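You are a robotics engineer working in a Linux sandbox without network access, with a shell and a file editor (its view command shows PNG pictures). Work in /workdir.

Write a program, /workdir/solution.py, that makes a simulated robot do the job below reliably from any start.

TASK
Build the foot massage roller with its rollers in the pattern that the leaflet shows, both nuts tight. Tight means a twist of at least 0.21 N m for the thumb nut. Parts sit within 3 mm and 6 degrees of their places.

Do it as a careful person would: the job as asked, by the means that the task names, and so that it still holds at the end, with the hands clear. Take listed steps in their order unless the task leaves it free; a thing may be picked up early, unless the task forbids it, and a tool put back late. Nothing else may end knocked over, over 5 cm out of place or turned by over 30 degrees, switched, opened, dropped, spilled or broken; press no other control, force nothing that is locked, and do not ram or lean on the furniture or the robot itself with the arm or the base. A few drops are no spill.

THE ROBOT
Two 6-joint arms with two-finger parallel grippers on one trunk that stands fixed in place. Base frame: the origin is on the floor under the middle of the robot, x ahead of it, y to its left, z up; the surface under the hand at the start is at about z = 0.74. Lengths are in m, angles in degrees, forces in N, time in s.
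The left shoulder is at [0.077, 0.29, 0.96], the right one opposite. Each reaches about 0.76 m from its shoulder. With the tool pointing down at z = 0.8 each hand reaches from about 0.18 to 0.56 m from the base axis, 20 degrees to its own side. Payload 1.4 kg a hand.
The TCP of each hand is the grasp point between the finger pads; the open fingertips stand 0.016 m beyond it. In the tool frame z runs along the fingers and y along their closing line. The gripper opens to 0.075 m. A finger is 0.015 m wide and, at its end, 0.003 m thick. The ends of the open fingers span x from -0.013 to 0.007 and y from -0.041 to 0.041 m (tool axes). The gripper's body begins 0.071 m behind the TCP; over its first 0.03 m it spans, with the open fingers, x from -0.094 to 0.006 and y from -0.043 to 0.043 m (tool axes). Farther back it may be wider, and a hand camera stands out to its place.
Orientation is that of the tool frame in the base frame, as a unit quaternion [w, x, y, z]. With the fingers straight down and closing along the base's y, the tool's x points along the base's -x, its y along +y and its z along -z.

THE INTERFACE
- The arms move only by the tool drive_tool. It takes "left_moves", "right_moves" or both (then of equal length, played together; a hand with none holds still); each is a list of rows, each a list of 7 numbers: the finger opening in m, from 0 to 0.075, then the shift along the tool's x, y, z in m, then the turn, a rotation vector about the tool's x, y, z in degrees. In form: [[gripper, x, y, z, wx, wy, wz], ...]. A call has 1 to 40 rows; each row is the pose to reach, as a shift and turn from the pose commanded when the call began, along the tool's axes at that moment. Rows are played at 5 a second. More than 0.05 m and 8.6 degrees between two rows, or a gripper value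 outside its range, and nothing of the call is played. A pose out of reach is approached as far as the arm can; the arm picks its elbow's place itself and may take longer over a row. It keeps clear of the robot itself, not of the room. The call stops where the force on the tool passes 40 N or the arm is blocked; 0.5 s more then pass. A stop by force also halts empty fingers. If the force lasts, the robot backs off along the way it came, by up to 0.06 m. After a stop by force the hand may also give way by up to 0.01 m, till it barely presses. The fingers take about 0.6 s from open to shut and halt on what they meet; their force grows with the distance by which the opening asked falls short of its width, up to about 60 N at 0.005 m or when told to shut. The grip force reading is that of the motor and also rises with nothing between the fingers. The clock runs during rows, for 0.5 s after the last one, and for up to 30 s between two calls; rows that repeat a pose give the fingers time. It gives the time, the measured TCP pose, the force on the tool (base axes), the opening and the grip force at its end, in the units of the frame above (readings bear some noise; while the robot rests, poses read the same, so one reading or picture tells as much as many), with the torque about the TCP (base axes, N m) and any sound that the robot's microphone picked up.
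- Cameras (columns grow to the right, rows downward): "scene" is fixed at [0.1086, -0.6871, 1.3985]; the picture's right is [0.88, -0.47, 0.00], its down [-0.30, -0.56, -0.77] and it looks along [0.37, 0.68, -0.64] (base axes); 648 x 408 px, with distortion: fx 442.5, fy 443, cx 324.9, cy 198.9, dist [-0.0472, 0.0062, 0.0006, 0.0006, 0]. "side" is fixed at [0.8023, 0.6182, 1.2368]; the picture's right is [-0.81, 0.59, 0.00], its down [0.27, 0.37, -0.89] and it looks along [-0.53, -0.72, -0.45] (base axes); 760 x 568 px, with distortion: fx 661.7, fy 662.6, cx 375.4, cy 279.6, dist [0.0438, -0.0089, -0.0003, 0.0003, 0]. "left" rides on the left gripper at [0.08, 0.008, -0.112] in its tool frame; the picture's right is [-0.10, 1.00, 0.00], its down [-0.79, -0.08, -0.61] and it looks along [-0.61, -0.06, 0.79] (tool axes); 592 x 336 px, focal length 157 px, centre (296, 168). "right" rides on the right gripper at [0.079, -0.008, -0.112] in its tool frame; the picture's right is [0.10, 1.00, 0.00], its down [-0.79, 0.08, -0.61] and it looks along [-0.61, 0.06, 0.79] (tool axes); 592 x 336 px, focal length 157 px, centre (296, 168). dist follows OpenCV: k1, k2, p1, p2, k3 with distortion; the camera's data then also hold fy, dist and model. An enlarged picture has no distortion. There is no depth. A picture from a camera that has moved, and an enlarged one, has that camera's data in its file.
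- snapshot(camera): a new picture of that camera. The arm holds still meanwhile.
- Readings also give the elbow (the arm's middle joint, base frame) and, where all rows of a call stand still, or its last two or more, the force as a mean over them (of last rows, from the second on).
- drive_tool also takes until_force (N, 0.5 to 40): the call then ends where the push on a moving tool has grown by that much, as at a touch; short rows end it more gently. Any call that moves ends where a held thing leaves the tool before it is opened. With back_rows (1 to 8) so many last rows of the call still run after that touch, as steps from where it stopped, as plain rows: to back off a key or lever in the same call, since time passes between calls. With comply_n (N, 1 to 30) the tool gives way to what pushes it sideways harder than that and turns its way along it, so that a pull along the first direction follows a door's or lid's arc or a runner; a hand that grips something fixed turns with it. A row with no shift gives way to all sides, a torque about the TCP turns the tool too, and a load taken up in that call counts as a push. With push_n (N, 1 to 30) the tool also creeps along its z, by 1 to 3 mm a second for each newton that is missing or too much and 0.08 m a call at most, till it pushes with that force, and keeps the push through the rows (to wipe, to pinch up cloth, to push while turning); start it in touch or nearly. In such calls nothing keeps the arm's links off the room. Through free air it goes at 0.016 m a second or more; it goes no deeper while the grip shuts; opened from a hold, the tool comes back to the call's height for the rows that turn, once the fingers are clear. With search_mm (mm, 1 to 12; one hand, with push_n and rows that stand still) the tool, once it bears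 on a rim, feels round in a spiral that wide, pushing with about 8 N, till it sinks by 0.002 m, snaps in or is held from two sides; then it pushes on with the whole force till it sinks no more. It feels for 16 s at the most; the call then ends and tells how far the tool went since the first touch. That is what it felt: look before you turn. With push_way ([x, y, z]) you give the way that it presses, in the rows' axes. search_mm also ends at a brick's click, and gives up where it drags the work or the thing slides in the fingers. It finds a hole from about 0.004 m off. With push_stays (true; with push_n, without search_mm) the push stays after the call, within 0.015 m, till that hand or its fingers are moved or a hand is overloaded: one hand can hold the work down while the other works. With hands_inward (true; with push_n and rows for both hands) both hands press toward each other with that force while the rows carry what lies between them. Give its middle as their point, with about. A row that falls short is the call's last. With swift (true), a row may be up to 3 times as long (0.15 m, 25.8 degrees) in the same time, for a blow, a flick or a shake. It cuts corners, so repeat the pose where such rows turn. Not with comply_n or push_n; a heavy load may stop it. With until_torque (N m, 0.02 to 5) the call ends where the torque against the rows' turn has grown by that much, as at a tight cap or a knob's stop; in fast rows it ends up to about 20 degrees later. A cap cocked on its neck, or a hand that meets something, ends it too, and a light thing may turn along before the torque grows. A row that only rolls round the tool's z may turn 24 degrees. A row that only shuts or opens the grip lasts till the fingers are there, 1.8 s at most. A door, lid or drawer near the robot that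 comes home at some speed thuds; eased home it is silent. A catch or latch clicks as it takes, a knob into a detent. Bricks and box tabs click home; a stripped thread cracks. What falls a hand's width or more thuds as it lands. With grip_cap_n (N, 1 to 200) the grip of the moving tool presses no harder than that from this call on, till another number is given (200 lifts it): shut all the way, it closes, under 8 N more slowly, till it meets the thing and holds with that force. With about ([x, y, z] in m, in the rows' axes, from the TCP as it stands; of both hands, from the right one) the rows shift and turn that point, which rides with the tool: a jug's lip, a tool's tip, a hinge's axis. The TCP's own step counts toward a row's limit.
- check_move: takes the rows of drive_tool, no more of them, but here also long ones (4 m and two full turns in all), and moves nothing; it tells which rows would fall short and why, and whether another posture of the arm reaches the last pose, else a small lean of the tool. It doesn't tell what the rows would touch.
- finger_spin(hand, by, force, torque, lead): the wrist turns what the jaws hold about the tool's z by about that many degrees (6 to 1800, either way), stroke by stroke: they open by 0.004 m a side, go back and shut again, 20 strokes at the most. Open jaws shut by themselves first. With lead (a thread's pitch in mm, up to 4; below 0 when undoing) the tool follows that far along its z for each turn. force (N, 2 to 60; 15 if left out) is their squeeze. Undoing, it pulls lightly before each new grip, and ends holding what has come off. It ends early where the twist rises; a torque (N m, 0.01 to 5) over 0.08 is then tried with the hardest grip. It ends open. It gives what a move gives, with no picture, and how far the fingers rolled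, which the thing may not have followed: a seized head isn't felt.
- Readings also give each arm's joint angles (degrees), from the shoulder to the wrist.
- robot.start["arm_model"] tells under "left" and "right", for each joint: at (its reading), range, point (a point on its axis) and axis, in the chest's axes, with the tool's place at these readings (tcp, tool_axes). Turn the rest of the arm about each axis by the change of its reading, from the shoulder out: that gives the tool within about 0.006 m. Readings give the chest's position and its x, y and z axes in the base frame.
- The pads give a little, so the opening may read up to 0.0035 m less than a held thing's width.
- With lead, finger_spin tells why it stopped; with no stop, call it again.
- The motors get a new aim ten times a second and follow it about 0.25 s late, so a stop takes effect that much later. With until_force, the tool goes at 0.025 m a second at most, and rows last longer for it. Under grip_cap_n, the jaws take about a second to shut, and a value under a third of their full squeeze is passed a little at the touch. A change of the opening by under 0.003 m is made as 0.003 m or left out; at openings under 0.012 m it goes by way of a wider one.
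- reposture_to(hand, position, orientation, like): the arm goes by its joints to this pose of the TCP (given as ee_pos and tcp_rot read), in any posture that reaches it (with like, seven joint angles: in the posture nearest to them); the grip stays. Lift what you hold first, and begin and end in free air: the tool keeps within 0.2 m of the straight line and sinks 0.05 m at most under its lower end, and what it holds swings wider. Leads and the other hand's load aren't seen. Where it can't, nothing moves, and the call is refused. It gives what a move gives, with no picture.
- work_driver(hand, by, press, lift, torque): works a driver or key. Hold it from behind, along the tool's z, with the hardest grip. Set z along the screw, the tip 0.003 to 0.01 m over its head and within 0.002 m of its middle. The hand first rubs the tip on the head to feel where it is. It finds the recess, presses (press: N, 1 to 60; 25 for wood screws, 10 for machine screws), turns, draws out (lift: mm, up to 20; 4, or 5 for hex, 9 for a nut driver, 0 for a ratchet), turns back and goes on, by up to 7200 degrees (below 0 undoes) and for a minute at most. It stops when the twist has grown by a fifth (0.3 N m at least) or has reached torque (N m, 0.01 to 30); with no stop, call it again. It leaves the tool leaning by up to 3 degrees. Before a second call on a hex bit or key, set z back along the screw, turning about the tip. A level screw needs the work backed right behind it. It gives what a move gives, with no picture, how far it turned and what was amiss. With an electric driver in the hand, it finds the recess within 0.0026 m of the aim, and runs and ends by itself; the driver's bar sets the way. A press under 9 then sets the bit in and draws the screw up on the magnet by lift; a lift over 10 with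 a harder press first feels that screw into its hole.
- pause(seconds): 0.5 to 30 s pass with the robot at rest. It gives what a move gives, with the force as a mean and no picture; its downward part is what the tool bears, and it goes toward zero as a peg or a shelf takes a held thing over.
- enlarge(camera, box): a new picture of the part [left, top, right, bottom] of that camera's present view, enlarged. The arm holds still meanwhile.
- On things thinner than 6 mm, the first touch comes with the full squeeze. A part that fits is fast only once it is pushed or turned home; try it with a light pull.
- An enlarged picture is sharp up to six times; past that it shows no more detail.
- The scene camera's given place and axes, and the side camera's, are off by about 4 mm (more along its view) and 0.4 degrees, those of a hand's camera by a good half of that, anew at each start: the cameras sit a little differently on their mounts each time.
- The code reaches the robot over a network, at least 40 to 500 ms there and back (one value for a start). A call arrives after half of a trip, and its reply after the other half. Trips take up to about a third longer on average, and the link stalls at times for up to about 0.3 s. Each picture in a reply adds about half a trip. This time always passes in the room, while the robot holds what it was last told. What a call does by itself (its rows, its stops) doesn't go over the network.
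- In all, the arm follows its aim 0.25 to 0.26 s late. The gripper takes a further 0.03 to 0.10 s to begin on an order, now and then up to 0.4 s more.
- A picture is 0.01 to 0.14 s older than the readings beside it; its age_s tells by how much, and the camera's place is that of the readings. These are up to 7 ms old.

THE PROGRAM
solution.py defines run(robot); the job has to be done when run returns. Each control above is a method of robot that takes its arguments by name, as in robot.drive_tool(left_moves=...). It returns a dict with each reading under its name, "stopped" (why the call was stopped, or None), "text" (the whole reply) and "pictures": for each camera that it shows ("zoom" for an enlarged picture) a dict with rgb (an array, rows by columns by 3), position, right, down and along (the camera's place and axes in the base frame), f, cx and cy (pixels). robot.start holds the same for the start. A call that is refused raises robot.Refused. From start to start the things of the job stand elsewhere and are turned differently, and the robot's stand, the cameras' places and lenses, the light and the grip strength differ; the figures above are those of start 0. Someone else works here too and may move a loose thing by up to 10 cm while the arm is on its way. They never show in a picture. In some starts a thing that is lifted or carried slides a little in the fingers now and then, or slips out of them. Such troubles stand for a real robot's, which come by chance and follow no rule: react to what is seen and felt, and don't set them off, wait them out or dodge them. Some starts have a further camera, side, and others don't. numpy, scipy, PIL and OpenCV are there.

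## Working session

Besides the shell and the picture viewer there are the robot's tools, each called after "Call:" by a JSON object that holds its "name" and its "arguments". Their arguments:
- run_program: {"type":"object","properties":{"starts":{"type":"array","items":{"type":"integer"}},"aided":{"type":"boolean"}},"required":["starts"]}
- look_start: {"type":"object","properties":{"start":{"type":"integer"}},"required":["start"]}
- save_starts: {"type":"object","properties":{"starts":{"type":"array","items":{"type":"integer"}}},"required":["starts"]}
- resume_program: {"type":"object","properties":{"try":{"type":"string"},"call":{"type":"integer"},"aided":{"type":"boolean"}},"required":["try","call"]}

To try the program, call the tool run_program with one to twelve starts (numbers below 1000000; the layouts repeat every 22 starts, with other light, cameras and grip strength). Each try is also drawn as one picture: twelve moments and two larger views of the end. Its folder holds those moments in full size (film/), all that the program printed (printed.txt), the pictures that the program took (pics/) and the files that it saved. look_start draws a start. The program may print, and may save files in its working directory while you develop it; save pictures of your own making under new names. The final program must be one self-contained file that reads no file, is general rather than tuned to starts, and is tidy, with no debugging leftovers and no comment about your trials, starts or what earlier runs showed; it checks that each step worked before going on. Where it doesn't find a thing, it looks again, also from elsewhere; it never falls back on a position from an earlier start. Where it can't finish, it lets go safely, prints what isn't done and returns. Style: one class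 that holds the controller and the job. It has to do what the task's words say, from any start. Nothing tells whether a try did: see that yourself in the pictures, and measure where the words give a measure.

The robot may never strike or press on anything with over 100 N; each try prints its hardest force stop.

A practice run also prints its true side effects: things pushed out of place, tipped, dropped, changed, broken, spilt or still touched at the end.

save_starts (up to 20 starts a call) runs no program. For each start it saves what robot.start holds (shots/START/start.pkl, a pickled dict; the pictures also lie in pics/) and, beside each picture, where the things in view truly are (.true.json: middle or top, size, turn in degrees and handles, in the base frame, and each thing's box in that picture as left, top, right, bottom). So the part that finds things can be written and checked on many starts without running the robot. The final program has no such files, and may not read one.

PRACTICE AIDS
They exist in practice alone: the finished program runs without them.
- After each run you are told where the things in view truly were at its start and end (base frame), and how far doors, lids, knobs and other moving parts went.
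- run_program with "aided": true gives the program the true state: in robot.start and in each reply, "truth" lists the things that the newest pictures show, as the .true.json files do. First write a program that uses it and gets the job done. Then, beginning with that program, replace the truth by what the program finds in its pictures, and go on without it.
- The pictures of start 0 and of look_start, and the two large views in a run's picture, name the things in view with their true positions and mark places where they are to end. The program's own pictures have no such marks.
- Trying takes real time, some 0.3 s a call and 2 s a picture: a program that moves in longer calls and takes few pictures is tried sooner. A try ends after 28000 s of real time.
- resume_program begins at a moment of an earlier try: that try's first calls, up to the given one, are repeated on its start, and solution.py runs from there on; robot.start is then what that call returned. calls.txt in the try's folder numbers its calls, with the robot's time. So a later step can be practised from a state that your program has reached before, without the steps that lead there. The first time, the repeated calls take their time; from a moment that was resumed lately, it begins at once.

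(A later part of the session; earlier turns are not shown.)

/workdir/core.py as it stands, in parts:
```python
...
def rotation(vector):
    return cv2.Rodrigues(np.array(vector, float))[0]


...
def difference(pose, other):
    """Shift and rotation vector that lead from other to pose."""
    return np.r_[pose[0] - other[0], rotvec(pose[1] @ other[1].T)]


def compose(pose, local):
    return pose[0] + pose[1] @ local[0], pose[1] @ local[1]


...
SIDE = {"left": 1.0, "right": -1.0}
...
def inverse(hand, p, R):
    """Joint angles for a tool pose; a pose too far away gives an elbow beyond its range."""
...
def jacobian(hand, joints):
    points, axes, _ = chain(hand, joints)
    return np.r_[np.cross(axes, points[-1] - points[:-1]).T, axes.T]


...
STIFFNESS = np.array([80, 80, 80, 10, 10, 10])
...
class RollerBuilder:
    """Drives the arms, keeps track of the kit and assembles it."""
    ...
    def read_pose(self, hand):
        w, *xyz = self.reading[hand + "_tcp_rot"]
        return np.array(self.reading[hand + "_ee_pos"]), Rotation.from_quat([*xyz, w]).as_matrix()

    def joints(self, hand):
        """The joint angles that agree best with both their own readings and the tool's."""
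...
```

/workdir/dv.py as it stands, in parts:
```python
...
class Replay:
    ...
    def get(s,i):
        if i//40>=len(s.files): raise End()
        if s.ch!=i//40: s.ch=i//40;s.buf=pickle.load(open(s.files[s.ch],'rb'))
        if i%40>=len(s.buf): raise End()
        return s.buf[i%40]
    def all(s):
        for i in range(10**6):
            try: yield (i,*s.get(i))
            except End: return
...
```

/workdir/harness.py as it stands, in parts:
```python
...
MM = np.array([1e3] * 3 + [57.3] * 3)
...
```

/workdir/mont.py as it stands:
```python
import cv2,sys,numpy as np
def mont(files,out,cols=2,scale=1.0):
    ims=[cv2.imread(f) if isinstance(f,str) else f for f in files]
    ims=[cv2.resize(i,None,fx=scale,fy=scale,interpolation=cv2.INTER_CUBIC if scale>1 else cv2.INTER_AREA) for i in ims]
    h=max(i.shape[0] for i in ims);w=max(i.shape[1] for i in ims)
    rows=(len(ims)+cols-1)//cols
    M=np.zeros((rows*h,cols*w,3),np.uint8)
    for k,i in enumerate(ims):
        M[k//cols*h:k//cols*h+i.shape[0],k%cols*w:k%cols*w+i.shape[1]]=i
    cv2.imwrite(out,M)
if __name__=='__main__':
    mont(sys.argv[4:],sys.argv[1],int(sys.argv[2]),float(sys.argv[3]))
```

```bash
cd /workdir && cat src/b_vision.py src/c_finding.py
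```

```text
# ---------------------------------------------------------------------------- outlines

def round_outline(part, centres, axis, eye):
    """Edge samples of a turned piece, for one centre or for many."""
    to_eye = eye - centres
    height = (to_eye @ axis)[..., None]
    radial = to_eye - height * axis
    up = (np.where(height < 0, -1, 1) * axis)[..., None, :]
    front = unit(radial)[..., None, :]
    across = np.cross(up, front)
    h, r, degrees, on_side, tone = part.marks.T
    hidden = np.arcsin(np.minimum(part.corner / (norm(radial) + 1e-9), 0.8))[..., None]
    angle = (np.radians(degrees) - hidden * np.sin(np.radians(degrees)))[..., None]
    outward = np.cos(angle) * front + np.sin(angle) * across
    tangent = np.where(on_side[:, None] > 0, up, np.cross(up, outward))
    points = centres[..., None, :] + h[:, None] * up + r[:, None] * outward
    return points, tangent, outward, tone.astype(int)


def flat_outline(part, centre, R, eye):
    """Edge samples of a flat piece: its rims and the holes in its upper face."""
    (a, b, c), r = part.half, part.corner
    step = max(0.007, b / 25)
    flat = [((s * a, y, 0), s * X) for s in (-1, 1) for y in np.arange(r - b + 0.003, b - r, step)]
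    flat += [((x, s * b, 0), s * Y) for s in (-1, 1) for x in np.arange(r - a + 0.002, a - r, step)]
    for angle in np.radians(np.arange(11.25, 360, 22.5)) if r > 0.01 else ():
        out = rot_z(angle)[:, 0]
        flat.append((np.sign(out) * [a - r, b - r, 0] + r * out, out))
    points, outward = np.array(flat).transpose(1, 0, 2)
    facing = np.sum((R.T @ (eye - centre) - points) * outward, axis=1) > 0
    upper = ~facing | (part.rim == ANY)
    points = np.r_[points[upper] + c * Z, points[facing] - c * Z]
    outward = np.r_[outward[upper], outward[facing]]
    tone = np.full(len(points), part.rim)
    for y in part.holes:
        points = np.r_[points, y * Y + c * Z + part.bore * PRISM[:16:2]]
        outward = np.r_[outward, PRISM[:16:2]]
        tone = np.r_[tone, [DARK] * 8]
    return centre + points @ R.T, np.cross(Z, outward) @ R.T, outward @ R.T, tone


def outline(thing, eye):
    """Points on a body's edges with their tangents, outward directions and tones."""
    found = []
    for part in SHAPES[thing.kind]:
        centre = thing.p + thing.R @ part.at
        if len(part.marks):
            found.append(round_outline(part, centre, thing.R[:, 2], eye))
        elif part.rim is not None:
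            found.append(flat_outline(part, centre, thing.R, eye))
        for start, end, outward, count in part.lines:
            points = centre + np.linspace(start, end, count) @ thing.R.T
            found.append((points, unit(np.gradient(points, axis=0)), [thing.R @ outward] * count,
                          [DARK] * count))
    return [np.concatenate(column) for column in zip(*found)]


# ---------------------------------------------------------------------------- pictures

# Makes differences of colour count for more than differences of brightness.
VIVID = (4 * np.eye(3) - 1).astype(np.float32)


def picture(data):
    """A camera's reply as a picture without distortion, with pixel centres at whole numbers."""
    rgb = np.ascontiguousarray(data["rgb"])
    f, centre = data["f"], np.array([data["cx"], data["cy"]]) - 0.5
    if np.any(data.get("dist", 0)):
        lens = np.array([[f, 0, centre[0]], [0, data["fy"], centre[1]], [0, 0, 1]])
        plain = np.array([[f, 0, centre[0]], [0, f, centre[1]], [0, 0, 1]])
        rgb = cv2.undistort(rgb, lens, np.array(data["dist"], float), None, plain)
    return Record(rgb=rgb, f=f, centre=centre, size=np.array(rgb.shape[1::-1]), fields={})


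def stated_pose(data):
    axes = np.c_[data["right"], data["down"], data["along"]]
    return np.array(data["position"], float), Rotation.from_matrix(axes).as_matrix()


def project(pic, local):
    """Pixels of points that are given in the camera's axes."""
    return pic.centre + pic.f * local[..., :2] / np.maximum(local[..., 2:], 1e-4)


def within(pic, pixels, margin=3):
    return np.all((pixels > margin) & (pixels < pic.size - 1 - margin), axis=-1)


def box_around(lens, view, points):
    """The part of a camera's picture that holds the points, or None if they are not in it."""
    pixels = project(lens, (points - view.p) @ view.R)
    middle = (pixels.min(0) + pixels.max(0)) / 2
    half = np.maximum(np.ptp(pixels, axis=0) / 2 + 2, lens.size / 12)
    low, high = np.clip([middle - half, middle + half], 0, lens.size).astype(int)
    return [*low.tolist(), *high.tolist()] if (high - low).min() > 30 else None


def image_direction(local, direction):
    return unit(direction[..., :2] * local[..., 2:] - local[..., :2] * direction[..., 2:])


def look_up(image, pixels):
    at = np.clip(pixels + 0.5, 0, np.array(image.shape[1::-1]) - 1).astype(int)
    return image[at[..., 1], at[..., 0]]


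def edge_field(pic, blur):
    """Per pixel, the doubled angle of the edge's normal, of length 1 on a distinct edge."""
    if blur not in pic.fields:
        tones = cv2.GaussianBlur(np.log(pic.rgb + np.float32(25)), (0, 0), blur) @ VIVID
        gx, gy = (cv2.Sobel(tones, cv2.CV_32F, *order, scale=blur / 8) for order in ((1, 0), (0, 1)))
        xx, xy, yy = (gx * gx).sum(2), (gx * gy).sum(2), (gy * gy).sum(2)
        pic.fields[blur] = np.dstack([xx - yy, 2 * xy]) / (xx + yy + 0.07 ** 2)[..., None]
    return pic.fields[blur]


def agreement(pic, local, tangent, blur):
    """How well edge samples (camera axes) lie along the picture's edges, and which are in it."""
    pixels = project(pic, local)
    field = look_up(edge_field(pic, blur), pixels)
    t = image_direction(local, tangent)
    score = (field[..., 0] * (t[..., 1] ** 2 - t[..., 0] ** 2)
             - field[..., 1] * 2 * t[..., 0] * t[..., 1])
    inside = within(pic, pixels)
    return score * inside, inside


def blur_for(pic, distance, tolerance):
    """The blur at which edges that are off by the tolerance still count."""
    return float(2 ** np.clip(round(math.log2(0.6 * tolerance * pic.f / distance)), 0, 4))


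def find_edges(pic, pixels, normals, tone, reach):
    """Offset along each normal to the likeliest edge within reach, and that edge's weight."""
    half = int(min(1.6 * reach.max(), 60)) + 3
    steps = np.arange(-half, half + 1)
    line = pixels[:, None] + steps[:, None] * normals[:, None]
    along = (normals[:, ::-1] * [1, -1])[:, None]
    profile = np.mean([cv2.remap(pic.rgb, (line + k * along).astype(np.float32), None,
                                 cv2.INTER_LINEAR, borderMode=cv2.BORDER_REPLICATE)
                       for k in (-1.5, -0.5, 0.5, 1.5)], axis=0, dtype=np.float32)
    kernel = np.array([[-0.25, -0.5, 0, 0.5, 0.25]], np.float32)
    slope = norm(cv2.filter2D(profile, -1, kernel))
    contrast = cv2.filter2D(np.log(profile + 25), -1, -kernel)
    strength = np.where((tone == ANY)[:, None], norm(contrast),
                        np.einsum("nsc,nc->ns", contrast, TONES[tone]))[:, 1:-1]
    before, here, after = slope[:, :-2], slope[:, 1:-1], slope[:, 2:]
    offset = steps[1:-1] + 0.5 * (before - after) / np.minimum(before - 2 * here + after, -1e-6)
    far = np.abs(offset) / reach[:, None]
    peak = (here >= before) & (here > after) & (strength > 0.045) & (far < 1.6)
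    merit = peak * np.sqrt(np.clip(strength, 0, 0.5)) * np.exp(-0.5 * np.minimum(far, 9) ** 2)
    rows, best = np.arange(len(pixels)), merit.argmax(1)
    weight = peak[rows, best] * np.clip(strength[rows, best] / 0.15, 0, 1)
    return offset[rows, best] * (weight > 0), weight


def edge_residuals(view, pic, samples, reach):
    """Distances from samples to the edges found, as (points, sideways directions, distances,
    weights, noise), all in the room's axes and units."""
    points, tangent, outward, tone = samples
    local = (points - view.p) @ view.R
    keep = within(pic, project(pic, local))
    if not keep.any():
        return None
    local = local[keep]
    normals = image_direction(local, tangent[keep] @ view.R)[:, ::-1] * [1, -1]
    inward = np.sum(normals * image_direction(local, outward[keep] @ view.R), axis=1) < 0
    normals[inward] *= -1
    sideways = np.c_[normals, -np.sum(normals * local[:, :2], axis=1) / local[:, 2]]
    pixel = local[:, 2] / pic.f / norm(sideways)
    offset, weight = find_edges(pic, project(pic, local), normals, tone[keep],
                                np.maximum(reach / pixel, 1.2))
    return (points[keep], unit(sideways) @ view.R.T, offset * pixel, weight,
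            np.hypot(0.35 * pixel, 0.00015))


def narrowing(reach):
    """How far from the outlines a fit looks for edges, round by round."""
    return [*(reach * 0.6 ** np.arange(max(1, round(math.log(0.0006 / reach, 0.6))))), 0.0006]


def fit(views, things, scenery, reaches):
    """Moves the views and things that have a covariance till outlines and pictures agree.

    Their covariances shrink accordingly, and each thing learns how many of its edge samples
    were in sight (seen) and what share of them was found (support).
    """
    free = [item for item in (*views, *things) if item.cov is not None]
    slot = {id(item): slice(6 * k, 6 * k + 6) for k, item in enumerate(free)}
    priors = [((item.p, item.R), np.linalg.inv(item.cov)) for item in free]
    for reach in reaches:
        planes = solids({id(item): item for item in (*things, *scenery)}.values())
        blocks = [(None, np.zeros((0, 6 * len(free))), *np.zeros((3, 0)))]
        for view, thing in itertools.product(views, things):
            samples = outline(thing, view.p)
            visible = in_sight(view.p, samples[0], np.r_[planes, view.blockers])
            for pic in view.pictures:
                found = edge_residuals(view, pic, [column[visible] for column in samples], reach)
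                if found:
                    points, sideways, *rest = found
                    rows = np.zeros((len(points), 6 * len(free)))
                    for item, sign in ((thing, 1), (view, -1)):
                        if item.cov is not None:
                            rows[:, slot[id(item)]] = sign * np.c_[
                                sideways, np.cross(points - item.p, sideways)]
                    blocks.append((thing, rows, *rest))
        rows, miss, weight, noise = (np.concatenate(column) for column in list(zip(*blocks))[1:])
        belief, pull = np.zeros((6 * len(free),) * 2), np.zeros(6 * len(free))
        for item, (pose, certainty) in zip(free, priors):
            belief[slot[id(item)], slot[id(item)]] = certainty
            pull[slot[id(item)]] = certainty @ difference(pose, (item.p, item.R))
        step = np.zeros(6 * len(free))
        for width in reach * np.array([1, 0.5, 0.25, 0.12, 0.12]):
            outlier = ((miss - rows @ step) / np.hypot(width, 1.5 * noise)) ** 2
            weighted = rows.T * (weight / (1 + outlier) ** 2 / (2 * noise) ** 2)
            certainty = belief + weighted @ rows
            step = np.linalg.solve(certainty, pull + weighted @ miss)
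        for item in free:
            change = step[slot[id(item)]]
            item.p, item.R = item.p + change[:3], rotation(change[3:]) @ item.R
    covariance = np.linalg.inv(certainty)
    for item in free:
        item.cov = covariance[slot[id(item)], slot[id(item)]]
    for thing in things:
        hits = [(weight > 0) & (np.abs(miss - rows @ step) < 0.0003 + 2 * noise)
                for owner, rows, miss, weight, noise in blocks if owner is thing]
        thing.seen = sum(map(len, hits))
        thing.support = sum(map(np.sum, hits)) / max(thing.seen, 1)


def visible_outline(view, things, scenery):
    points, tangent = (np.concatenate(column) for column in
                       list(zip(*[outline(thing, view.p) for thing in things]))[:2])
    keep = in_sight(view.p, points, np.r_[solids([*things, *scenery]), view.blockers])
    return points[keep], tangent[keep]


def grid(*spans, step):
    """All combinations of offsets within plus and minus each span."""
    return box_corners(*[np.arange(-int(span / step), int(span / step) + 1) * step for span in spans])


def seek(views, things, scenery, shifts, turns, tolerance, reluctance=0):
    """Shifts and turns the things together, about the first, to where they match best."""
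    pivot = things[0].p
    total, count = np.zeros((2, len(turns), len(shifts)))
    for view in views:
        points, tangent = visible_outline(view, things, scenery)
        stride = 1 + len(points) // 150
        for (k, turn), pic in itertools.product(enumerate(turns), view.pictures):
            local = ((points[::stride] - pivot) @ turn.T + pivot - view.p) @ view.R
            score, inside = agreement(pic, local + (shifts @ view.R)[:, None],
                                      tangent[::stride] @ turn.T @ view.R,
                                      blur_for(pic, norm(pivot - view.p), tolerance))
            total[k] += score.sum(1)
            count[k] += inside.sum(1)
    merit = total / np.maximum(count, 0.7 * count.max() + 1)
    moves = np.hypot(norm(shifts), 0.05 * norm(rotvec(turns))[:, None])
    k, best = np.unravel_index((merit - reluctance * moves).argmax(), merit.shape)
    for thing in things:
        thing.p, thing.R = pivot + turns[k] @ (thing.p - pivot) + shifts[best], turns[k] @ thing.R
    return merit[k, best]


def best_view_turn(view, things, pivot, span, step):
    """The turn of a view about the pivot, within span, that matches the things best."""
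    points, tangent = (column[::2] for column in visible_outline(view, things, []))
    turns = Rotation.from_rotvec(grid(span, span, span, step=step)).as_matrix()
    pic = view.pictures[0]
    score, _ = agreement(pic, ((points - pivot) @ turns + pivot - view.p) @ view.R,
                         tangent @ turns @ view.R, blur_for(pic, 1, 1.5 * step))
    return turns[score.sum(1).argmax()]


# ---------------------------------------------------------------------------- finding the parts

# Log colour of each kind against the board, and in print against the paper:
# red less green, green less blue, half the brightness.
COLOURS = {"ribbed": (0.22, 0.38, 0.05), "fluted": (-0.38, 0.36, -0.2),
           "knobbly": (0.33, 0.23, -0.3), "nut": (0, 0, -0.3)}
PRINTED = {"ribbed": (0.18, 0.27, -0.37), "fluted": (-0.31, 0.26, -0.52), "knobbly": (0.2, 0.12, -0.6)}
SEEN = 0.43


def floor_at(board, places):
    """Height of the board or the table under each place."""
    slab = SHAPES["board"][0]
    local = (places - board.p) @ board.R - slab.at
    return np.where(np.all(np.abs(local[..., :2]) < slab.half[:2] + 0.002, axis=-1), BOARD_Z, TABLE_Z)


def is_upright(thing):
    return abs(thing.R[2, 2]) > 0.7


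def resting(board, kind, places, R):
    """The centres of a part that rests at the places."""
    lifted = floor_at(board, places) + SHAPES[kind][0].half[2 if abs(R[2, 2]) > 0.7 else 0]
    return places * [1, 1, 0] + lifted[..., None] * Z


def likeness(views, kind, centres, turns, planes, tolerance):
    """How well a part would match the pictures, for each turn and each of the centres."""
    total, count = np.zeros((2, len(turns), len(centres)))
    part = SHAPES[kind][0]
    for view in views:
        for pic in view.pictures:
            shown = within(pic, project(pic, (centres - view.p) @ view.R), 8)
            shown[shown] = in_sight(view.p, centres[shown], np.r_[planes, view.blockers])
            if not shown.any():
                continue
            middle = centres[shown].mean(0)
            for k, R in enumerate(turns):
                if part.rim is None:
                    points, tangent = round_outline(part, centres[shown], R[:, 2], view.p)[:2]
                else:
                    points, tangent = (each[::3] for each in flat_outline(part, middle, R, view.p)[:2])
                    points = points - middle + centres[shown, None]
                score, inside = agreement(pic, (points - view.p) @ view.R, tangent @ view.R,
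                                          blur_for(pic, norm(middle - view.p), tolerance))
                total[k, shown] += score.mean(1)
                count[k, shown] += inside.mean(1)
    return total / (count + 0.3)


def showing(views, point):
    """The views, with only those pictures that the point lies in."""
    narrowed = [Record(**{**vars(view), "cov": None, "pictures": [
        pic for pic in view.pictures if within(pic, project(pic, (point - view.p) @ view.R))]})
        for view in views]
    return [view for view in narrowed if view.pictures]


def shade(view, pic, points, planes):
    """The log colour of those of the points that the picture shows."""
    pixels = project(pic, (points - view.p) @ view.R)
    shown = within(pic, pixels) & in_sight(view.p, points, np.r_[planes, view.blockers])
    return np.log(look_up(pic.rgb, pixels[shown]).mean(0) + 10) if shown.sum() > 8 else None


def colour_of(views, thing, board, planes):
    spots = board.p + grid(0.11, 0.31, 0, step=0.02) @ board.R.T
    found = []
    for view in showing(views, thing.p):
        for pic in view.pictures:
            own, grey = (shade(view, pic, points, planes)
                         for points in (thing.p + 0.7 * surface(thing.kind) @ thing.R.T, spots))
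            if own is not None and grey is not None:
                found.append(own - grey)
    return np.median(found or [np.zeros(3)], axis=0)


def nearest_colour(colour, palette):
    """How far a colour is from the nearest in the palette, and that one's kind."""
    r, g, b = colour
    return min((norm(np.array([r - g, g - b, (r + g + b) / 6]) - known), kind) for kind, known in palette.items())


def certainty(views, thing, planes):
    """How surely a part is where it has just been fitted, up to 1."""
    return (likeness(views, thing.kind, thing.p[None], [thing.R], planes, 0.001).item() + thing.support) / 2


def pin_down(views, thing, scenery, span):
    """Refines a resting part's place and direction; tells how surely it is there, up to 1."""
    views, planes = showing(views, thing.p), solids(scenery)
    step = 0 if thing.kind != "rail" and is_upright(thing) else 0.003 / thing.half.max()
    turns = [rot_z(a) @ thing.R for a in np.unique(step * np.arange(-8, 9))]
    centres = thing.p + grid(span, span, 0, step=0.002)
    scores = likeness(views, thing.kind, centres, turns, planes, 0.002)
    thing.p, thing.R = centres[scores.max(0).argmax()], turns[scores.max(1).argmax()]
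    thing.cov = spread([span / 3, span / 3, 0.0001], [0.01, 0.01, math.degrees(step)])
    fit(views, [thing], scenery, narrowing(0.002))
    thing.cov = None
    return certainty(views, thing, planes)


def candidates(views, kind, turns, places, board, scenery, step):
    """The places and turns at which a part matches better than nearby, best first."""
    planes = solids(scenery)
    places = places[distances(resting(board, "ribbed", places, np.eye(3)), planes) > 0.008]
    places = resting(board, kind, places, turns[0])
    scores = likeness(views, kind, places, turns, planes, step)
    best = scores.max(0)
    while best.max() > 0.1:
        k = best.argmax()
        yield body(kind, places[k], turns[scores[:, k].argmax()])
        best[norm(places - places[k]) < 0.02] = 0


def find_parts(views, wanted, board, scenery, middle, spans):
    """Those of the wanted kinds (one entry a part) that rest within the spans about the middle."""
    wanted, found, rated = list(wanted), [], []
    flat = [rot_z(a) for a in np.radians(range(0, 180, 10))]
    lying = [R @ rot_y(math.pi / 2) for R in flat]
    for kinds, turns, step, least in (
            (("rail",), flat, 0.014, 0.55), (ROLLERS, flat[:1], 0.006, 0.55),
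            (("nut",), flat[:1], 0.006, 0.55), (ROLLERS, lying[::3], 0.004, SEEN),
            (("axle",), lying, 0.008, SEEN), (("nut",), lying[::3], 0.006, SEEN)):
        missing = sum(kind in kinds for kind in wanted)
        beside, places = scenery + found, middle + grid(*spans, 0, step=step)
        for thing in itertools.islice(candidates(views, kinds[0], turns, places, board, beside, step),
                                      missing and missing + 14):
            if thing.kind in COLOURS:
                thing.kind = nearest_colour(colour_of(views, thing, board, solids(beside)), COLOURS)[1]
            if thing.kind in kinds:
                rated.append((pin_down(views, thing, beside, step + 0.003), thing))
        for score, thing in sorted(rated, key=lambda entry: -entry[0]):
            if score > least and thing.kind in wanted and distances(thing.p[None], solids(found))[0] > 0.009:
                wanted.remove(thing.kind)
                found.append(thing)
    return found


def find_cloth(views, board):
    """Stumps that cover what is bright yellow on the table."""
    places = board.p + grid(0.3, 0.66, 0, step=0.03)
    votes = np.zeros(len(places))
    for view in views:
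        for pic in view.pictures:
            pixels = project(pic, (places - view.p) @ view.R)
            r, g, b = np.log(look_up(cv2.blur(pic.rgb, (5, 5)), pixels) + 10.0).T
            shown = within(pic, pixels) & in_sight(view.p, places, view.blockers)
            votes += shown * np.where((g - b > 0.75) & (r > g), 1, -2)
    return [body("cloth", p + 0.01 * Z) for p in places[(votes > 0) & (floor_at(board, places) < BOARD_Z)]]


def find_leaflet(view, board):
    """The leaflet that leans behind the board, or None."""
    leaflet = body("leaflet", board.p + board.R @ [0.22, 0, -0.01], board.R @ rot_y(-math.radians(60)))
    for span, step, degrees in ((0.16, 0.012, 24), (0.016, 0.004, 4)):
        seek([view], [leaflet], [], grid(0.7 * span, span, 0, step=step),
             [rot_z(a) for a in np.radians(np.linspace(-degrees, degrees, 13))], step)
    leaflet.cov = spread(0.006, 1.5)
    fit([view], [leaflet], [], narrowing(0.005))
    leaflet.cov = None
    whole = all(showing([view], corner) for corner in around(leaflet, 0))
    return leaflet if whole and leaflet.support > 0.55 else None


def drawn_rollers(leaflet):
    """Where the leaflet's picture of the finished thing shows each roller, by layer and axle."""
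    return np.array([[leaflet.p + leaflet.R @ [0.0396 + 0.0094 * layer - 0.004 * k, 0.1193 - 0.0129 * k, 0]
                      for k in range(len(AXLE_SEATS))] for layer in range(3)])


def read_pattern(view, leaflet, scenery):
    """The kinds of roller in the leaflet, by layer and axle, or None unless all are plain to see."""
    patch = grid(0.0019, 0.0025, 0, step=0.0006) @ leaflet.R.T
    spots, planes, readings = drawn_rollers(leaflet), solids(scenery), []
    for shift in grid(0.005, 0.005, 0, step=0.0015) @ leaflet.R.T:
        paper, *shades = (shade(view, view.pictures[-1], spot + shift + patch, planes)
                          for spot in (spots[0, 0] + 0.035 * leaflet.R[:, 1], *spots.reshape(-1, 3)))
        if all(colour is not None for colour in (paper, *shades)):
            doubts, kinds = zip(*[nearest_colour(colour - paper, PRINTED) for colour in shades])
            readings.append((max(doubts), np.reshape(kinds, spots.shape[:2]).tolist()))
    return min(readings)[1] if readings and min(readings)[0] < 0.13 else None
```

```bash
cd /workdir && cat harness.py spy.py x3.py mk.sh rs.sh st.py
```

```text
import pickle, time, traceback, base64, zlib
np.set_printoptions(precision=2, suppress=True, linewidth=200)
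MM = np.array([1e3] * 3 + [57.3] * 3)
STATE = None
class Logged:
    def __init__(s, robot):
        s._r = robot; s.Refused = robot.Refused; s.start = robot.start; s.log = [('start', {}, s.pack(robot.start))]; s.n = 0; s.truth = []
    def pack(s, r):
        r = {k: v for k, v in r.items() if k not in ('scene', 'side', 'left', 'right', 'zoom')}
        r['pictures'] = {c: {**p, 'rgb': cv2.imencode('.png', p['rgb'], [cv2.IMWRITE_PNG_COMPRESSION, 1])[1]} for c, p in r.get('pictures', {}).items()}
        return r
    def add(s, *e):
        s.n += 1
        if s.n % 40 == 0: s.flush(s.n - 40); s.log = []
        s.log.append(e)
    def flush(s, i): pickle.dump(s.log, open('log%04d.pkl' % i, 'wb'))
    def __getattr__(s, name):
        def f(**k):
            try: r = getattr(s._r, name)(**k)
            except s.Refused as e:
                s.add(name, k, {'refused': str(e)}); raise
            s.truth = r.get('truth') or s.truth
            s.add(name, k, s.pack(r)); return r
        return f
STATES = {}; NOTES = []
def dumps(b):
    d = {k: v for k, v in vars(b).items() if k not in ('robot', 'reading', 'views')}
    d['lenses'] = {c: Record(f=l.f, centre=l.centre, size=l.size) for c, l in b.lenses.items()}
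    d['stands'] = {c: Record(p=l.p, R=l.R, cov=l.cov) for c, l in b.stands.items()}
    return zlib.compress(pickle.dumps(d))
def mark(b, label=''):
    STATES[b.robot.n] = dumps(b); note(b, 'MARK', label)
def note(b, *a):
    NOTES.append(f"{b.robot.n} t{b.reading['time_s']:.0f} " + ' '.join(f'{x:.2f}' if isinstance(x, float) else str(x) for x in a))
def restore(cls, robot, state=None):
    b = cls.__new__(cls); vars(b).update(pickle.loads(zlib.decompress(state or base64.b64decode(STATE)))); b.robot = robot; b.reading = robot.start
    if 'time_s' not in b.reading or 'left_ee_pos' not in b.reading: b.reading = robot.pause(seconds=.5)
    return b
def run(robot):
    r = Logged(robot); t = time.time()
    try: main(r)
    except Exception as e: print(repr(e)); NOTES.append(traceback.format_exc()[-900:])
    print('calls', r.n, 'real', round(time.time() - t), 'cpu', round(time.process_time()))
    r.flush(r.n // 40 * 40); pickle.dump(STATES, open('states.pkl', 'wb')); open('notes.txt', 'w').write('\n'.join(NOTES) + '\n')

def feel(b, arm, seat, *more):
    h = arm.hand
    note(b, *more, 'off', (arm.held.p - seat.p) * 1e3 if arm.held else '', 'lag', difference(b.tool(arm), b.aimed(arm)) * MM, b.reading[h + '_wrist_force'], b.opening(arm) * 1e3)
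class B(RollerBuilder):
    def choose(b, seat):
        r = thing, take, put = super().choose(seat)
        note(b, 'choose', b.seats.index(seat), thing.kind, 'up' if is_upright(thing) else 'LYING', (thing.p - b.frame.p), take.arm.hand, take.style, take.cost, put.cost, put.lift, round(heading(put.pose[1][:, 1]) - 90)); return r
    def pick(b, thing, hold):
        p = pose_of(thing); b.score = 0
        try: super().pick(thing, hold)
        finally: note(b, 'pick', b.score, b.opening(hold.arm) * 1e3, difference(pose_of(hold.arm.taken[1]), p) * MM if hold.arm.held else '')
        mark(b, 'held')
    def measure_grip(b, arm, views):
        t = arm.held; p = pose_of(t); super().measure_grip(arm, views); b.views = views
        note(b, ' seen', [v.camera[:2] + '?' * (not v.trusted) for v in views], difference(pose_of(t), p) * MM, t.seen, t.support)
    def line_up(b, arm, seat):
        super().line_up(arm, seat)
        if seat.axle and seat.entry > .05: RollerBuilder.look_for_part(b, seat, b.views); note(b, ' empty', b.score, b.found.support); seat.part = None
        if seat.kind == 'rail': note(b, ' leans', *[(s.part.p + .062 * s.part.R[:, 2] - s.p)[:2] * 1e3 for s in b.seats[:4] if s.part])
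    def settle(b, arm, pose, points, tol):
        n = b.robot.n; m = b.miss(arm, pose, points); super().settle(arm, pose, points, tol); note(b, ' settle', m * 1e3, b.robot.n - n, b.miss(arm, pose, points) * 1e3)
    def lower(b, arm, seat, lift):
        n = b.robot.n; r = super().lower(arm, seat, lift); feel(b, arm, seat, ' lower', lift * 1e3, r, 'pushed' * (b.robot.n - n > 1)); return r
    def look_for_part(b, seat, views):
        super().look_for_part(seat, views); t = b.found
        note(b, 'part', seat.kind, bool(seat.part), b.score, t.support, t.seen, difference(pose_of(t), pose_of(seat)) * MM)
    def take_stock(b, views):
        r = super().take_stock(views); note(b, 'stock', r, len(b.loose), sum(not s.part for s in b.seats)); return r
    def twist(b, arm, seat, d):
        n = b.robot.n; r = super().twist(arm, seat, d); note(b, 'twist', d, b.robot.n - n, r); return r
    def plan_stroke(b, seat):
        r = super().plan_stroke(seat); note(b, 'stroke', r[0].hand, len(r[1]), round(math.degrees(math.acos(-r[1][0][1][2, 2])))); return r
    def report(b, e): note(b, 'SETBACK', e); mark(b, 'setback')
    def mount(b, seat): mark(b, b.seats.index(seat)); super().mount(seat)

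ATTEMPTS = 3
def main(robot):
    b = B(robot); b.prepare(); note(b, ''.join(s.kind[0] for s in b.seats), b.frame.p * 1e3, list(b.stands))
    for seat in b.seats: b.mount(seat)
    b.free_hands(); mark(b, 'DONE'); print('DONE')
#!/bin/bash
cd /workdir; ./build.sh; cat core.py harness.py spy.py $1 > solution.py; python3 -m py_compile solution.py
#!/bin/bash
# rs.sh experiment run call
cd /workdir; ./mk.sh $1; python3 -c "
import pickle,base64
print('STATE =',base64.b64encode(pickle.load(open('runs/$2/states.pkl','rb'))[$3]))" >> solution.py
import sys,re,glob
import numpy as np
def vec(s): return np.array([float(x) for x in s.split()])
for f in sorted(glob.glob(f'runs/{sys.argv[1]}*/notes.txt')):
    L=open(f).read().split('\n');out=[];cur=None;extra=[];t0=0
    for l in L:
        m=re.match(r'(\d+) t(\d+) +(\S+) ?(.*)',l)
        if not m:
            continue
        n,t,k,r=int(m[1]),int(m[2]),m[3],m[4]
        if k=='choose':
            w=r.split();cur=[w[0]+('L' if 'LYING' in r else '')+':'];out.append(cur)
        elif k=='seen':
            v=vec(re.findall(r'\[([-\d. e]+)\]',r)[0]);s=float(r.split()[-1]);cur.append('s')
            if np.linalg.norm(v[:3])>7 or np.linalg.norm(v[3:])>5 or s<.65: extra.append(f'{n} seen {v} {s}')
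        elif k=='lower': cur.append(('p' if 'pushed' in r else '.') if 'True' in r else 'X')
        elif k in('SETBACK','twist','leans','stroke','NOTE') or (k=='stock' and 'False' in r) or (k=='MARK' and 'DONE' in r): extra.append(f'{n} t{t} {k} {r}')
        elif k=='pick' and float(r.split()[0])<.55: extra.append(f'{n} pick {r[:10]}')
        elif k=='empty' and float(r.split()[0])>.33: extra.append(f'{n} empty {r}')
        elif k=='part' and 'True' in r and float(r.split()[2])<.53: extra.append(f'{n} part {r[:28]}')
    print('==',f.split('/')[1],' '.join(''.join(c) for c in out));print('   '+' | '.join(extra))
```

```bash
cd /workdir && cat dv.py | head -80; cat tmp/tx.py; tail -30 runs/024_start0/notes.txt
```

```text
from core import *
import pickle,json,time,sys
from mont import mont
np.set_printoptions(precision=2,suppress=True,linewidth=200)
def load(run): return pickle.load(open(f'runs/{run}/log.pkl','rb'))
def data(p):
    p=dict(p);p['rgb']=cv2.imdecode(p['png'],1)[...,::-1];return p
def mkview(d,cov=None):
    p,R=stated_pose(d);return Record(p=p,R=R,cov=cov,pictures=[picture(d)],blockers=np.zeros((0,18,4)))
def draw(view,things,scenery=(),k=0,s=1):
    pic=view.pictures[k];im=cv2.resize(pic.rgb[...,::-1],None,fx=s,fy=s,interpolation=cv2.INTER_CUBIC)
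    if not things: return im
    P,T=visible_outline(view,things,scenery);l=(P-view.p)@view.R;u=project(pic,l);t=image_direction(l,T@view.R)
    for a,b,ok in zip((u+.5)*s-.5,t,within(pic,u)):
        if ok: cv2.line(im,tuple(((a-b*1.5)*16).astype(int)),tuple(((a+b*1.5)*16).astype(int)),(255,0,255),1,cv2.LINE_AA,4)
    return im
def truth(s):
    return json.load(open(f'shots/{s%22}/pics/000_scene.true.json'))['things']
def truth(s):
    import glob
    T={}
    for f in sorted(glob.glob(f'shots/{s%22}/pics/*.true.json')):
        for t in json.load(open(f))['things']: T[(t['name'],tuple(t['centre']))]=t
    return list(T.values())
def origin(s):
    ax=[t['centre'] for t in truth(s) if 'axle' in t['name']]
    return np.array([ax[0][0]-.08,max(a[1] for a in ax)+.15,0])
def fixture(o):
    return [body('frame',o+BASE_TOP*Z),body('board',o+BOARD_Z*Z),body('rack',o+[.08,-.222,BOARD_Z+.015])]
import glob
class End(BaseException): pass
class Replay:
    class Refused(Exception): pass
    def __init__(s,run,stop=None):
        s.files=sorted(glob.glob(f'runs/{run}/log0*.pkl')+glob.glob(f'runs/{run}/log[1-9]*.pkl'));s.i=0;s.ch=None;s.stop=stop;s.start=s.unpack(s.get(0)[2])
    def get(s,i):
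        if i//40>=len(s.files): raise End()
        if s.ch!=i//40: s.ch=i//40;s.buf=pickle.load(open(s.files[s.ch],'rb'))
        if i%40>=len(s.buf): raise End()
        return s.buf[i%40]
    def all(s):
        for i in range(10**6):
            try: yield (i,*s.get(i))
            except End: return
    def unpack(s,r):
        if 'refused' in r: raise s.Refused(r['refused'])
        return {**r,'pictures':{c:{**p,'rgb':cv2.imdecode(p['rgb'],1)} for c,p in r['pictures'].items()}}
    def __getattr__(s,name):
        def f(**k):
            s.i+=1
            if s.stop and s.i>=s.stop: raise End()
            n,kk,r=s.get(s.i)
            if n!=name or kk.get('camera')!=k.get('camera'): print('DIVERGED',s.i,n,name);raise End()
            return s.unpack(r)
        return f
def crop(v,k,things,centre,r=.028,size=200,scenery=()):
    pic=v.pictures[k];l=(centre-v.p)@v.R;u=project(pic,l)
    if not within(pic,u,5): return None
    s=size/2/(r*pic.f/l[2]);M=np.array([[s,0,size/2-s*u[0]],[0,s,size/2-s*u[1]]])
    im=cv2.warpAffine(pic.rgb[...,::-1],M,(size,size),flags=cv2.INTER_CUBIC)
    if things:
        P,T=visible_outline(v,things,scenery)
        for a in project(pic,(P-v.p)@v.R)*s+M[:,2]:
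            if abs(a).max()<1e4: cv2.circle(im,tuple((a*16).astype(int)),16,(255,0,255),-1,cv2.LINE_AA,4)
    return im
def true_things(s,F):
    out=[]
    for t in truth(s):
        if 'roller' in t['name']:
            R=F[0].R@rot_z(math.radians(t['yaw']+90))@rot_y(math.pi/2) if t['tilt'] else np.eye(3)
            out.append(body('axle' if 'axle' in t['name'] else t['name'].split()[0],F[0].R@(t['centre']-origin(s))+F[0].p*[1,1,0],R))
    return out
def plot(series,w=420,h=200,ylim=None,xlim=None,label=''):
    im=np.full((h,w,3),255,np.uint8);S=[np.array(s,float) if np.ndim(s)==2 else np.c_[np.arange(len(s)),s] for s in series];A=np.concatenate(S)
    lo=np.nanmin(A,0);hi=np.nanmax(A,0)
    if ylim: lo[1],hi[1]=ylim
    if xlim: lo[0],hi[0]=xlim
    f=lambda P:np.c_[(P[:,0]-lo[0])/(hi[0]-lo[0]+1e-9)*(w-10)+5,h-5-(P[:,1]-lo[1])/(hi[1]-lo[1]+1e-9)*(h-10)].astype(np.int32)
    cv2.polylines(im,[f(np.array([[lo[0],0],[hi[0],0]]))],0,(200,200,200))
    for s,c in zip(S,itertools.cycle([(200,0,0),(0,0,220),(0,150,0),(0,0,0),(200,0,200),(0,150,200)])): cv2.polylines(im,[f(s)],0,c,1,cv2.LINE_AA)
from dv import *
for a in sys.argv[1:]:
    run,ks=a.split(':');R=Replay(run)
    for i in ks.split(','):
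        n,k,r=R.get(int(i));h=list(k)[0].split('_')[0]
        print(run,i,[(a,np.shape(v)) for a,v in k.items()],' | '.join(l for l in r['text'].split('\n') if not any(w in l for w in ('force','torque:','gap','chest','icture','elbow','time','_rot','allow')) and not l.startswith('left_' if h=='right' else 'right_'))[:600])
720 t1084 part nut True 0.57 0.73 117 [ 0.38  0.84  6.47  0.4   0.25 -0.  ]
728 t1101 part nut True 0.61 0.75 126 [ 0.1   0.81  5.87  0.31  0.42 -0.  ]
736 t1120 part nut True 0.56 0.71 125 [-0.28 -0.58  5.57  0.62 -0.02 -0.  ]
744 t1137 part nut True 0.58 0.72 124 [-0.17 -0.11  5.13  0.65 -0.28  0.  ]
752 t1154 part nut True 0.64 0.76 124 [-0.12  0.18  4.58  0.6  -0.14  0.  ]
760 t1171 part nut True 0.56 0.70 124 [-0.06 -0.26  3.94  0.59 -0.23  0.  ]
768 t1188 part nut True 0.62 0.73 124 [ 0.08  0.07  3.39  0.62 -0.37  0.  ]
776 t1204 part nut True 0.65 0.75 123 [ 0.08 -0.25  2.7   0.56 -0.02  0.  ]
784 t1222 part nut True 0.65 0.75 123 [ 0.14 -0.13  2.09  0.55  0.06  0.  ]
792 t1241 part nut True 0.64 0.78 125 [ 0.05 -0.01  1.6   0.65 -0.07  0.  ]
800 t1259 part nut True 0.64 0.72 123 [ 0.21 -0.12  0.98  0.74 -0.12  0.  ]
810 t1283 twist 45 7 0.47
815 t1285 part nut True 0.64 0.82 105 [0.26 0.1  0.68 0.29 0.54 0.  ]
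Traceback (most recent call last):
  File "solution.py", line 1667, in run
    try: main(r)
         ~~~~^^^
  File "solution.py", line 1711, in main
    b.free_hands(); mark(b, 'DONE'); print('DONE')
    ~~~~~~~~~~~~^^
  File "solution.py", line 1601, in free_hands
    self.rest(arm)
    ~~~~~~~~~^^^^^
  File "solution.py", line 1128, in rest
    self.travel(arm, self.aside(arm))
    ~~~~~~~~~~~^^^^^^^^^^^^^^^^^^^^^^
  File "solution.py", line 1111, in travel
    raise Setback(f"the {arm.hand} arm fell short of its goal")
<run_path>.Setback: the right arm fell short of its goal
```

```bash
cd /workdir && cat > tmp/dr.py <<'E'
from dv import *
run=sys.argv[1];a,z=int(sys.argv[2]),int(sys.argv[3]);R=Replay(run)
def pose(r,h):
    w,*xyz=r[h+'_tcp_rot'];return np.array(r[h+'_ee_pos']),Rotation.from_quat([*xyz,w]).as_matrix()
C={h:pose(R.start,h) for h in SIDE};MM=np.array([1e3]*3+[57.3]*3)
for i,n,k,r in R.all():
    if n!='drive_tool' or 'refused' in r: continue
    h=list(k)[0].split('_')[0];row=np.array(k[h+'_moves'][-1])
    C[h]=compose(C[h],(row[1:4],rotation(np.radians(row[4:]))))
    d=difference(pose(r,h),C[h])*MM
    if r['stopped']: C[h]=pose(r,h)
    if a<=i<=z: print(i,h[0],len(k[h+'_moves']),round(row[0]*1e3),d,r[h+'_wrist_force'],r[h+'_wrist_torque'],(r['stopped'] or '')[:30])
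    if i>z: break
E
./py tmp/dr.py 024_start0 790 817; ./py tmp/tx.py 024_start0:803,817
```

```text
793 r 24 44 [ 1.72 -3.11 -3.05 -0.89  0.04 -0.7 ] [-4.9, -1.3, -1.0] [0.01, -0.03, -0.04] 
794 r 2 0 [ 2.22 -2.91 -2.85 -0.9   0.18 -0.58] [-2.8, -1.0, 0.4] [0.05, -0.1, 0.01] 
795 r 23 0 [ 1.23 -4.57 -3.28 -0.08  0.88 -0.22] [-3.6, -1.9, -0.1] [0.04, 0.05, 0.08] 
796 r 2 44 [ 1.33 -4.67 -3.18 -0.16  0.8  -0.12] [-3.8, -2.6, -1.1] [0.02, 0.01, 0.03] 
801 r 24 44 [ 2.18 -2.97 -3.   -0.99  0.09 -0.69] [-4.1, -0.8, -0.8] [-0.03, -0.04, -0.03] 
802 r 2 0 [ 1.88 -2.67 -3.1  -0.96  0.46 -0.37] [-3.1, 0.1, 0.2] [-0.05, -0.03, -0.07] 
803 r 23 0 [ 3.49 -9.93 -1.82 -3.12  0.83 68.5 ] [0.3, -0.2, -0.3] [0.12, 0.01, -0.01] stopped in row 14 (right hand)
804 r 2 0 [-0.81 -0.32  2.9   0.48 -0.31  1.91] [-3.0, -3.3, 0.5] [0.26, 0.04, 0.21] 
805 r 2 0 [-0.45 -0.47  2.8   0.53 -0.28  2.83] [-3.3, -2.7, 0.0] [0.01, 0.07, 0.3] 
806 r 2 0 [ 0.4  -0.23  2.62  0.44 -0.29  2.67] [-1.6, -1.7, -0.2] [0.16, -0.03, 0.28] 
807 r 2 0 [-0.19 -0.26 -2.02  0.01  0.15  2.62] [0.4, -2.1, -0.6] [0.23, -0.02, 0.36] 
808 r 2 0 [ 0.41  0.27  2.45  0.31 -0.52  3.23] [-2.8, -3.8, 0.7] [0.09, 0.02, 0.38] 
809 r 2 0 [ 0.7  -0.24  2.78  0.19 -0.56  3.11] [-2.2, -3.9, 0.5] [0.22, -0.03, 0.42] 
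810 r 2 0 [ 0.49  0.24  2.71  0.2  -0.24  3.88] [-3.2, -2.9, 0.9] [0.08, -0.08, 0.47] 
811 r 2 44 [ 1.69  0.24  3.11  0.09 -0.56  4.23] [1.1, -0.5, 0.2] [-0.03, 0.02, 0.03] 
816 r 4 44 [ -1.76  -1.35 -10.72  -0.74   0.44   3.38] [-0.1, -0.1, -1.5] [-0.02, -0.04, -0.08] 
817 r 13 44 [17.19 -8.42 -3.15 -0.64 -0.19  3.53] [1.6, -1.0, 0.3] [-0.06, 0.0, -0.04] 
024_start0 803 [('right_moves', (23, 7)), ('until_torque', ())] right_ee_pos: [0.4471, -0.1518, 0.9079] | right_joint angles: [22.4, 22.2, 0.0, 94.8, 41.3, 96.9, 12.5] | stopped in row 14 (right hand): the torque grew by the amount asked; the commanded pose is now the measured one
024_start0 817 [('right_moves', (13, 7))] right_ee_pos: [0.3639, -0.3822, 0.9971] | right_joint angles: [-30.0, 0.3, 0.0, 104.1, 66.7, 47.2, -84.4]
```

```bash
cd /workdir && ./py tmp/tx.py 024_start0:811,796,810; cat > tmp/tx2.py <<'E'
from dv import *
import re,collections
C=collections.Counter()
for run in sys.argv[1:]:
  for d in glob.glob(f'runs/{run}*'):
    R=Replay(d.split('/')[1])
    for i,n,k,r in R.all():
        for l in r.get('text','').split('\n'):
            if not re.match(r'(left_|right_|chest|time_s)',l): C[n+': '+re.sub(r'[-\d.]+','#',l)[:230]]+=1
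for k,v in C.most_common(): print(v,k)
E
./py tmp/tx2.py 024 023
```

```text
024_start0 811 [('right_moves', (2, 7))] right_ee_pos: [0.4483, -0.151, 0.9076] | right_joint angles: [23.2, 23.7, 0.0, 92.5, 44.7, 103.0, 29.7] | right hand out of reach, approached as far as the arm can: row 1 (row 1: the arm can't take that pose from this posture; short by 0.0 m and 3.0 degrees)
024_start0 796 [('right_moves', (2, 7))] right_ee_pos: [0.445, -0.1466, 0.9072] | right_joint angles: [24.6, 31.3, 0.0, 80.2, 66.0, 111.7, 84.7]
024_start0 810 [('right_moves', (2, 7))] right_ee_pos: [0.4471, -0.151, 0.9072] | right_joint angles: [23.3, 23.7, 0.0, 92.5, 44.9, 103.0, 30.1]
2747 enlarge: # times; it has an f, cx and cy of its own
1776 drive_tool: right joints allow a turn about the tool's z of: [#, #]
1149 drive_tool: left joints allow a turn about the tool's z of: [#, #]
4 drive_tool: stopped in row # (right hand): the torque grew by the amount asked; the commanded pose is now the measured one
3 drive_tool: left hand out of reach, approached as far as the arm can: row # (row #: joint # at its end (# is at the shoulder); short by # m and # degrees)
3 drive_tool: right hand out of reach, approached as far as the arm can: row # (row #: the arm can't take that pose from this posture; short by # m and # degrees)
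2 drive_tool: stopped in row # (left hand): the torque grew by the amount asked; the commanded pose is now the measured one
1 drive_tool: left hand out of reach, approached as far as the arm can: row # (row #: the arm can't take that pose from this posture; short by # m and # degrees)
```

```bash
cd /workdir && cat > tmp/dr2.py <<'E'
from dv import *
for run in sys.argv[1:]:
  R=Replay(run);b=RollerBuilder(R)
  C={h:b.read_pose(h) for h in SIDE};D={h:[] for h in SIDE}
  for i,n,k,r in R.all():
    if n!='drive_tool' or 'refused' in r: continue
    b.reading=r
    h=list(k)[0].split('_')[0];row=np.array(k[h+'_moves'][-1])
    C[h]=compose(C[h],(row[1:4],rotation(np.radians(row[4:]))))
    if r['stopped'] or 'out of reach' in r['text']: break
    q=b.joints(h);lag=inverse(h,*C[h])-q
    tau=-jacobian(h,q).T@np.r_[r[h+'_wrist_force'],r[h+'_wrist_torque']]
    D[h].append(np.r_[lag,tau])
  for h in SIDE:
    d=np.array(D[h]);out=[]
    for j in range(6):
        A=np.c_[d[:,j],np.ones(len(d))];c=np.linalg.lstsq(A,d[:,6+j],rcond=None)[0]
        res=np.degrees(d[:,j]-d[:,6+j]/STIFFNESS[j])
        out.append(f'K{c[0]:.0f} m{res.mean():.2f} s{res.std():.2f} l{np.degrees(d[:,j].mean()):.2f}')
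    print(run,h,len(d),' | '.join(out))
E
./py tmp/dr2.py 024_start0 024_start2 024_start17
```

```text
024_start0 left 206 K41 m-0.02 s0.31 l-0.02 | K1 m0.49 s0.90 l0.51 | K58 m-0.18 s0.63 l-0.32 | K-30 m1.59 s4.91 l0.09 | K-1 m-0.07 s0.83 l-0.02 | K12 m0.08 s0.71 l0.01
024_start0 right 148 K31 m0.01 s0.22 l0.03 | K24 m0.08 s0.67 l0.21 | K56 m0.16 s0.49 l0.23 | K-15 m-0.26 s3.37 l-0.29 | K1 m-0.02 s0.69 l0.04 | K2 m0.10 s0.50 l0.03
024_start2 left 113 K19 m-0.03 s0.26 l-0.07 | K16 m0.09 s0.75 l0.21 | K51 m0.02 s0.47 l0.07 | K-15 m-0.28 s3.35 l-0.26 | K1 m0.08 s0.81 l-0.02 | K2 m-0.04 s0.53 l0.04
024_start2 right 237 K19 m-0.02 s0.29 l0.02 | K4 m-0.26 s1.11 l-0.18 | K59 m0.06 s0.64 l0.19 | K-34 m-0.99 s5.55 l-0.38 | K3 m-0.08 s0.75 l0.01 | K5 m0.11 s0.61 l0.02
024_start17 left 173 K28 m0.02 s0.27 l0.01 | K16 m0.13 s0.79 l0.20 | K40 m-0.05 s0.57 l-0.05 | K-9 m0.05 s3.57 l-0.29 | K-2 m-0.15 s0.90 l-0.13 | K5 m-0.08 s0.46 l-0.08
024_start17 right 203 K13 m-0.03 s0.21 l-0.05 | K14 m0.33 s0.69 l0.41 | K54 m-0.11 s0.45 l-0.14 | K-22 m0.88 s3.49 l0.03 | K2 m0.02 s0.62 l-0.06 | K9 m-0.01 s0.48 l-0.05
```

```bash
cd /workdir && grep -n -E "choose|pick|SETBACK|settle|stock" runs/024_start18/notes.txt | tail -22; cat tmp/pic.py tmp/ed.py; sed -n 80,120p dv.py
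```

```text
119:336 t444 choose 8 knobbly up [-0.08  0.16 -0.  ] left (30, 0.008, 0) 1.87 4.58 0.05 0
120:342 t456  settle 10.86 2 0.70
121:344 t460 pick 0.88 26.40 [ 0.48  0.17 -0.02 -0.    0.    0.  ]
124:353 t470  settle 5.38 4 0.85
131:365 t478 choose 9 knobbly up [-0.08  0.31 -0.  ] left (30, 0.008, 0) 1.87 4.22 0.04 0
132:370 t490  settle 10.21 1 0.92
133:372 t493 pick 0.89 26.80 [ 1.1   0.17 -0.02  0.   -0.   -0.  ]
136:379 t502  settle 3.32 2 0.66
143:388 t510 choose 10 knobbly up [-0.03 -0.28 -0.  ] right (40, 0.008, 0) 2.08 4.28 0.01 70
144:394 t523  settle 10.46 1 0.80
145:396 t526 pick 0.87 26.40 [ 0.03  1.01 -0.03 -0.   -0.    0.  ]
148:403 t535  settle 7.61 2 0.39
157:417 t547 choose 11 knobbly LYING [-0.16  0.36 -0.02] left (50, 0.008, 0) 3.73 4.93 0.04 -10
158:427 t577  settle 23.92 5 23.83
159:428 t579 pick 0.55 0.00 
160:428 t579 SETBACK the knobbly is not between the fingers
162:430 t587 SETBACK the left arm fell short of its goal
165:473 t641 stock True 8 8
166:473 t641 choose 11 knobbly LYING [-0.15  0.39 -0.02] left (60, 0.008, 0) 3.69 5.12 0.04 -10
167:482 t685  settle 15.50 5 14.07
168:484 t690 pick 0.53 26.40 [ -5.04   0.78  -0.     0.    -0.   -61.75]
170:485 t692 SETBACK the left arm fell short of its goal
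from dv import *
ims=[]
for a in sys.argv[1:]:
    run,ks=a.split(':');R=Replay(run)
    for k in ks.split(','): ims.append(cv2.imdecode(R.get(int(k))[2]['pictures']['zoom']['rgb'],1)[...,::-1].copy())
sheet(ims,260,2 if len(ims)<=4 else 3)
import sys
def sub(f,a,b):
    s=open('/workdir/src/'+f).read()
    assert s.count(a)==1,(f,s.count(a),a[:60])
    open('/workdir/src/'+f,'w').write(s.replace(a,b))
def between(f,a,z,b):
    s=open('/workdir/src/'+f).read();i=s.index(a);j=s.index(z,i) if z else len(s)
    open('/workdir/src/'+f,'w').write(s[:i]+b+s[j:])
    for s,c in zip(S,itertools.cycle([(200,0,0),(0,0,220),(0,150,0),(0,0,0),(200,0,200),(0,150,200)])): cv2.polylines(im,[f(s)],0,c,1,cv2.LINE_AA)
    cv2.putText(im,f'{label} y {lo[1]:.2f}..{hi[1]:.2f} x {lo[0]:.1f}..{hi[0]:.1f}',(4,12),0,.4,(0,0,0));cv2.rectangle(im,(0,0),(w-1,h-1),(0,0,0));return im
def jlog(run,h):
    R=Replay(run)
    def rp(r):
        w,*xyz=r[h+'_tcp_rot'];return np.array(r[h+'_ee_pos']),Rotation.from_quat([*xyz,w]).as_matrix()
    cmd=rp(R.start);O=[]
    for i,n,k,r in R.all():
        if n=='drive_tool' and h+'_moves' in k:
            m=k[h+'_moves'][-1];cmd=compose(cmd,(np.array(m[1:4]),rotation(np.radians(m[4:]))))
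            O.append((i,np.degrees(inverse(h,*cmd)),np.degrees(inverse(h,*rp(r))),r[h+'_joint angles']))
    return [np.array(c) for c in zip(*O)]
def play(run,x,g):
    for f in ('harness.py','spy.py',x): exec(open(f).read(),g)
    R=Replay(run);R.truth=[];type(R).n=property(lambda s:s.i)
    st=[l for l in open(f'runs/{run}/solution.py') if l.startswith("STATE = b")]
    if st: exec(st[0],g)
    try: g['main'](R)
    except (End,Setback) as e: print('end',e)
def sheet(ims,h=336,cols=2): mont([cv2.resize(i,(i.shape[1]*h//i.shape[0],h),interpolation=cv2.INTER_AREA) for i in ims],'tmp/m0.png',cols)
```

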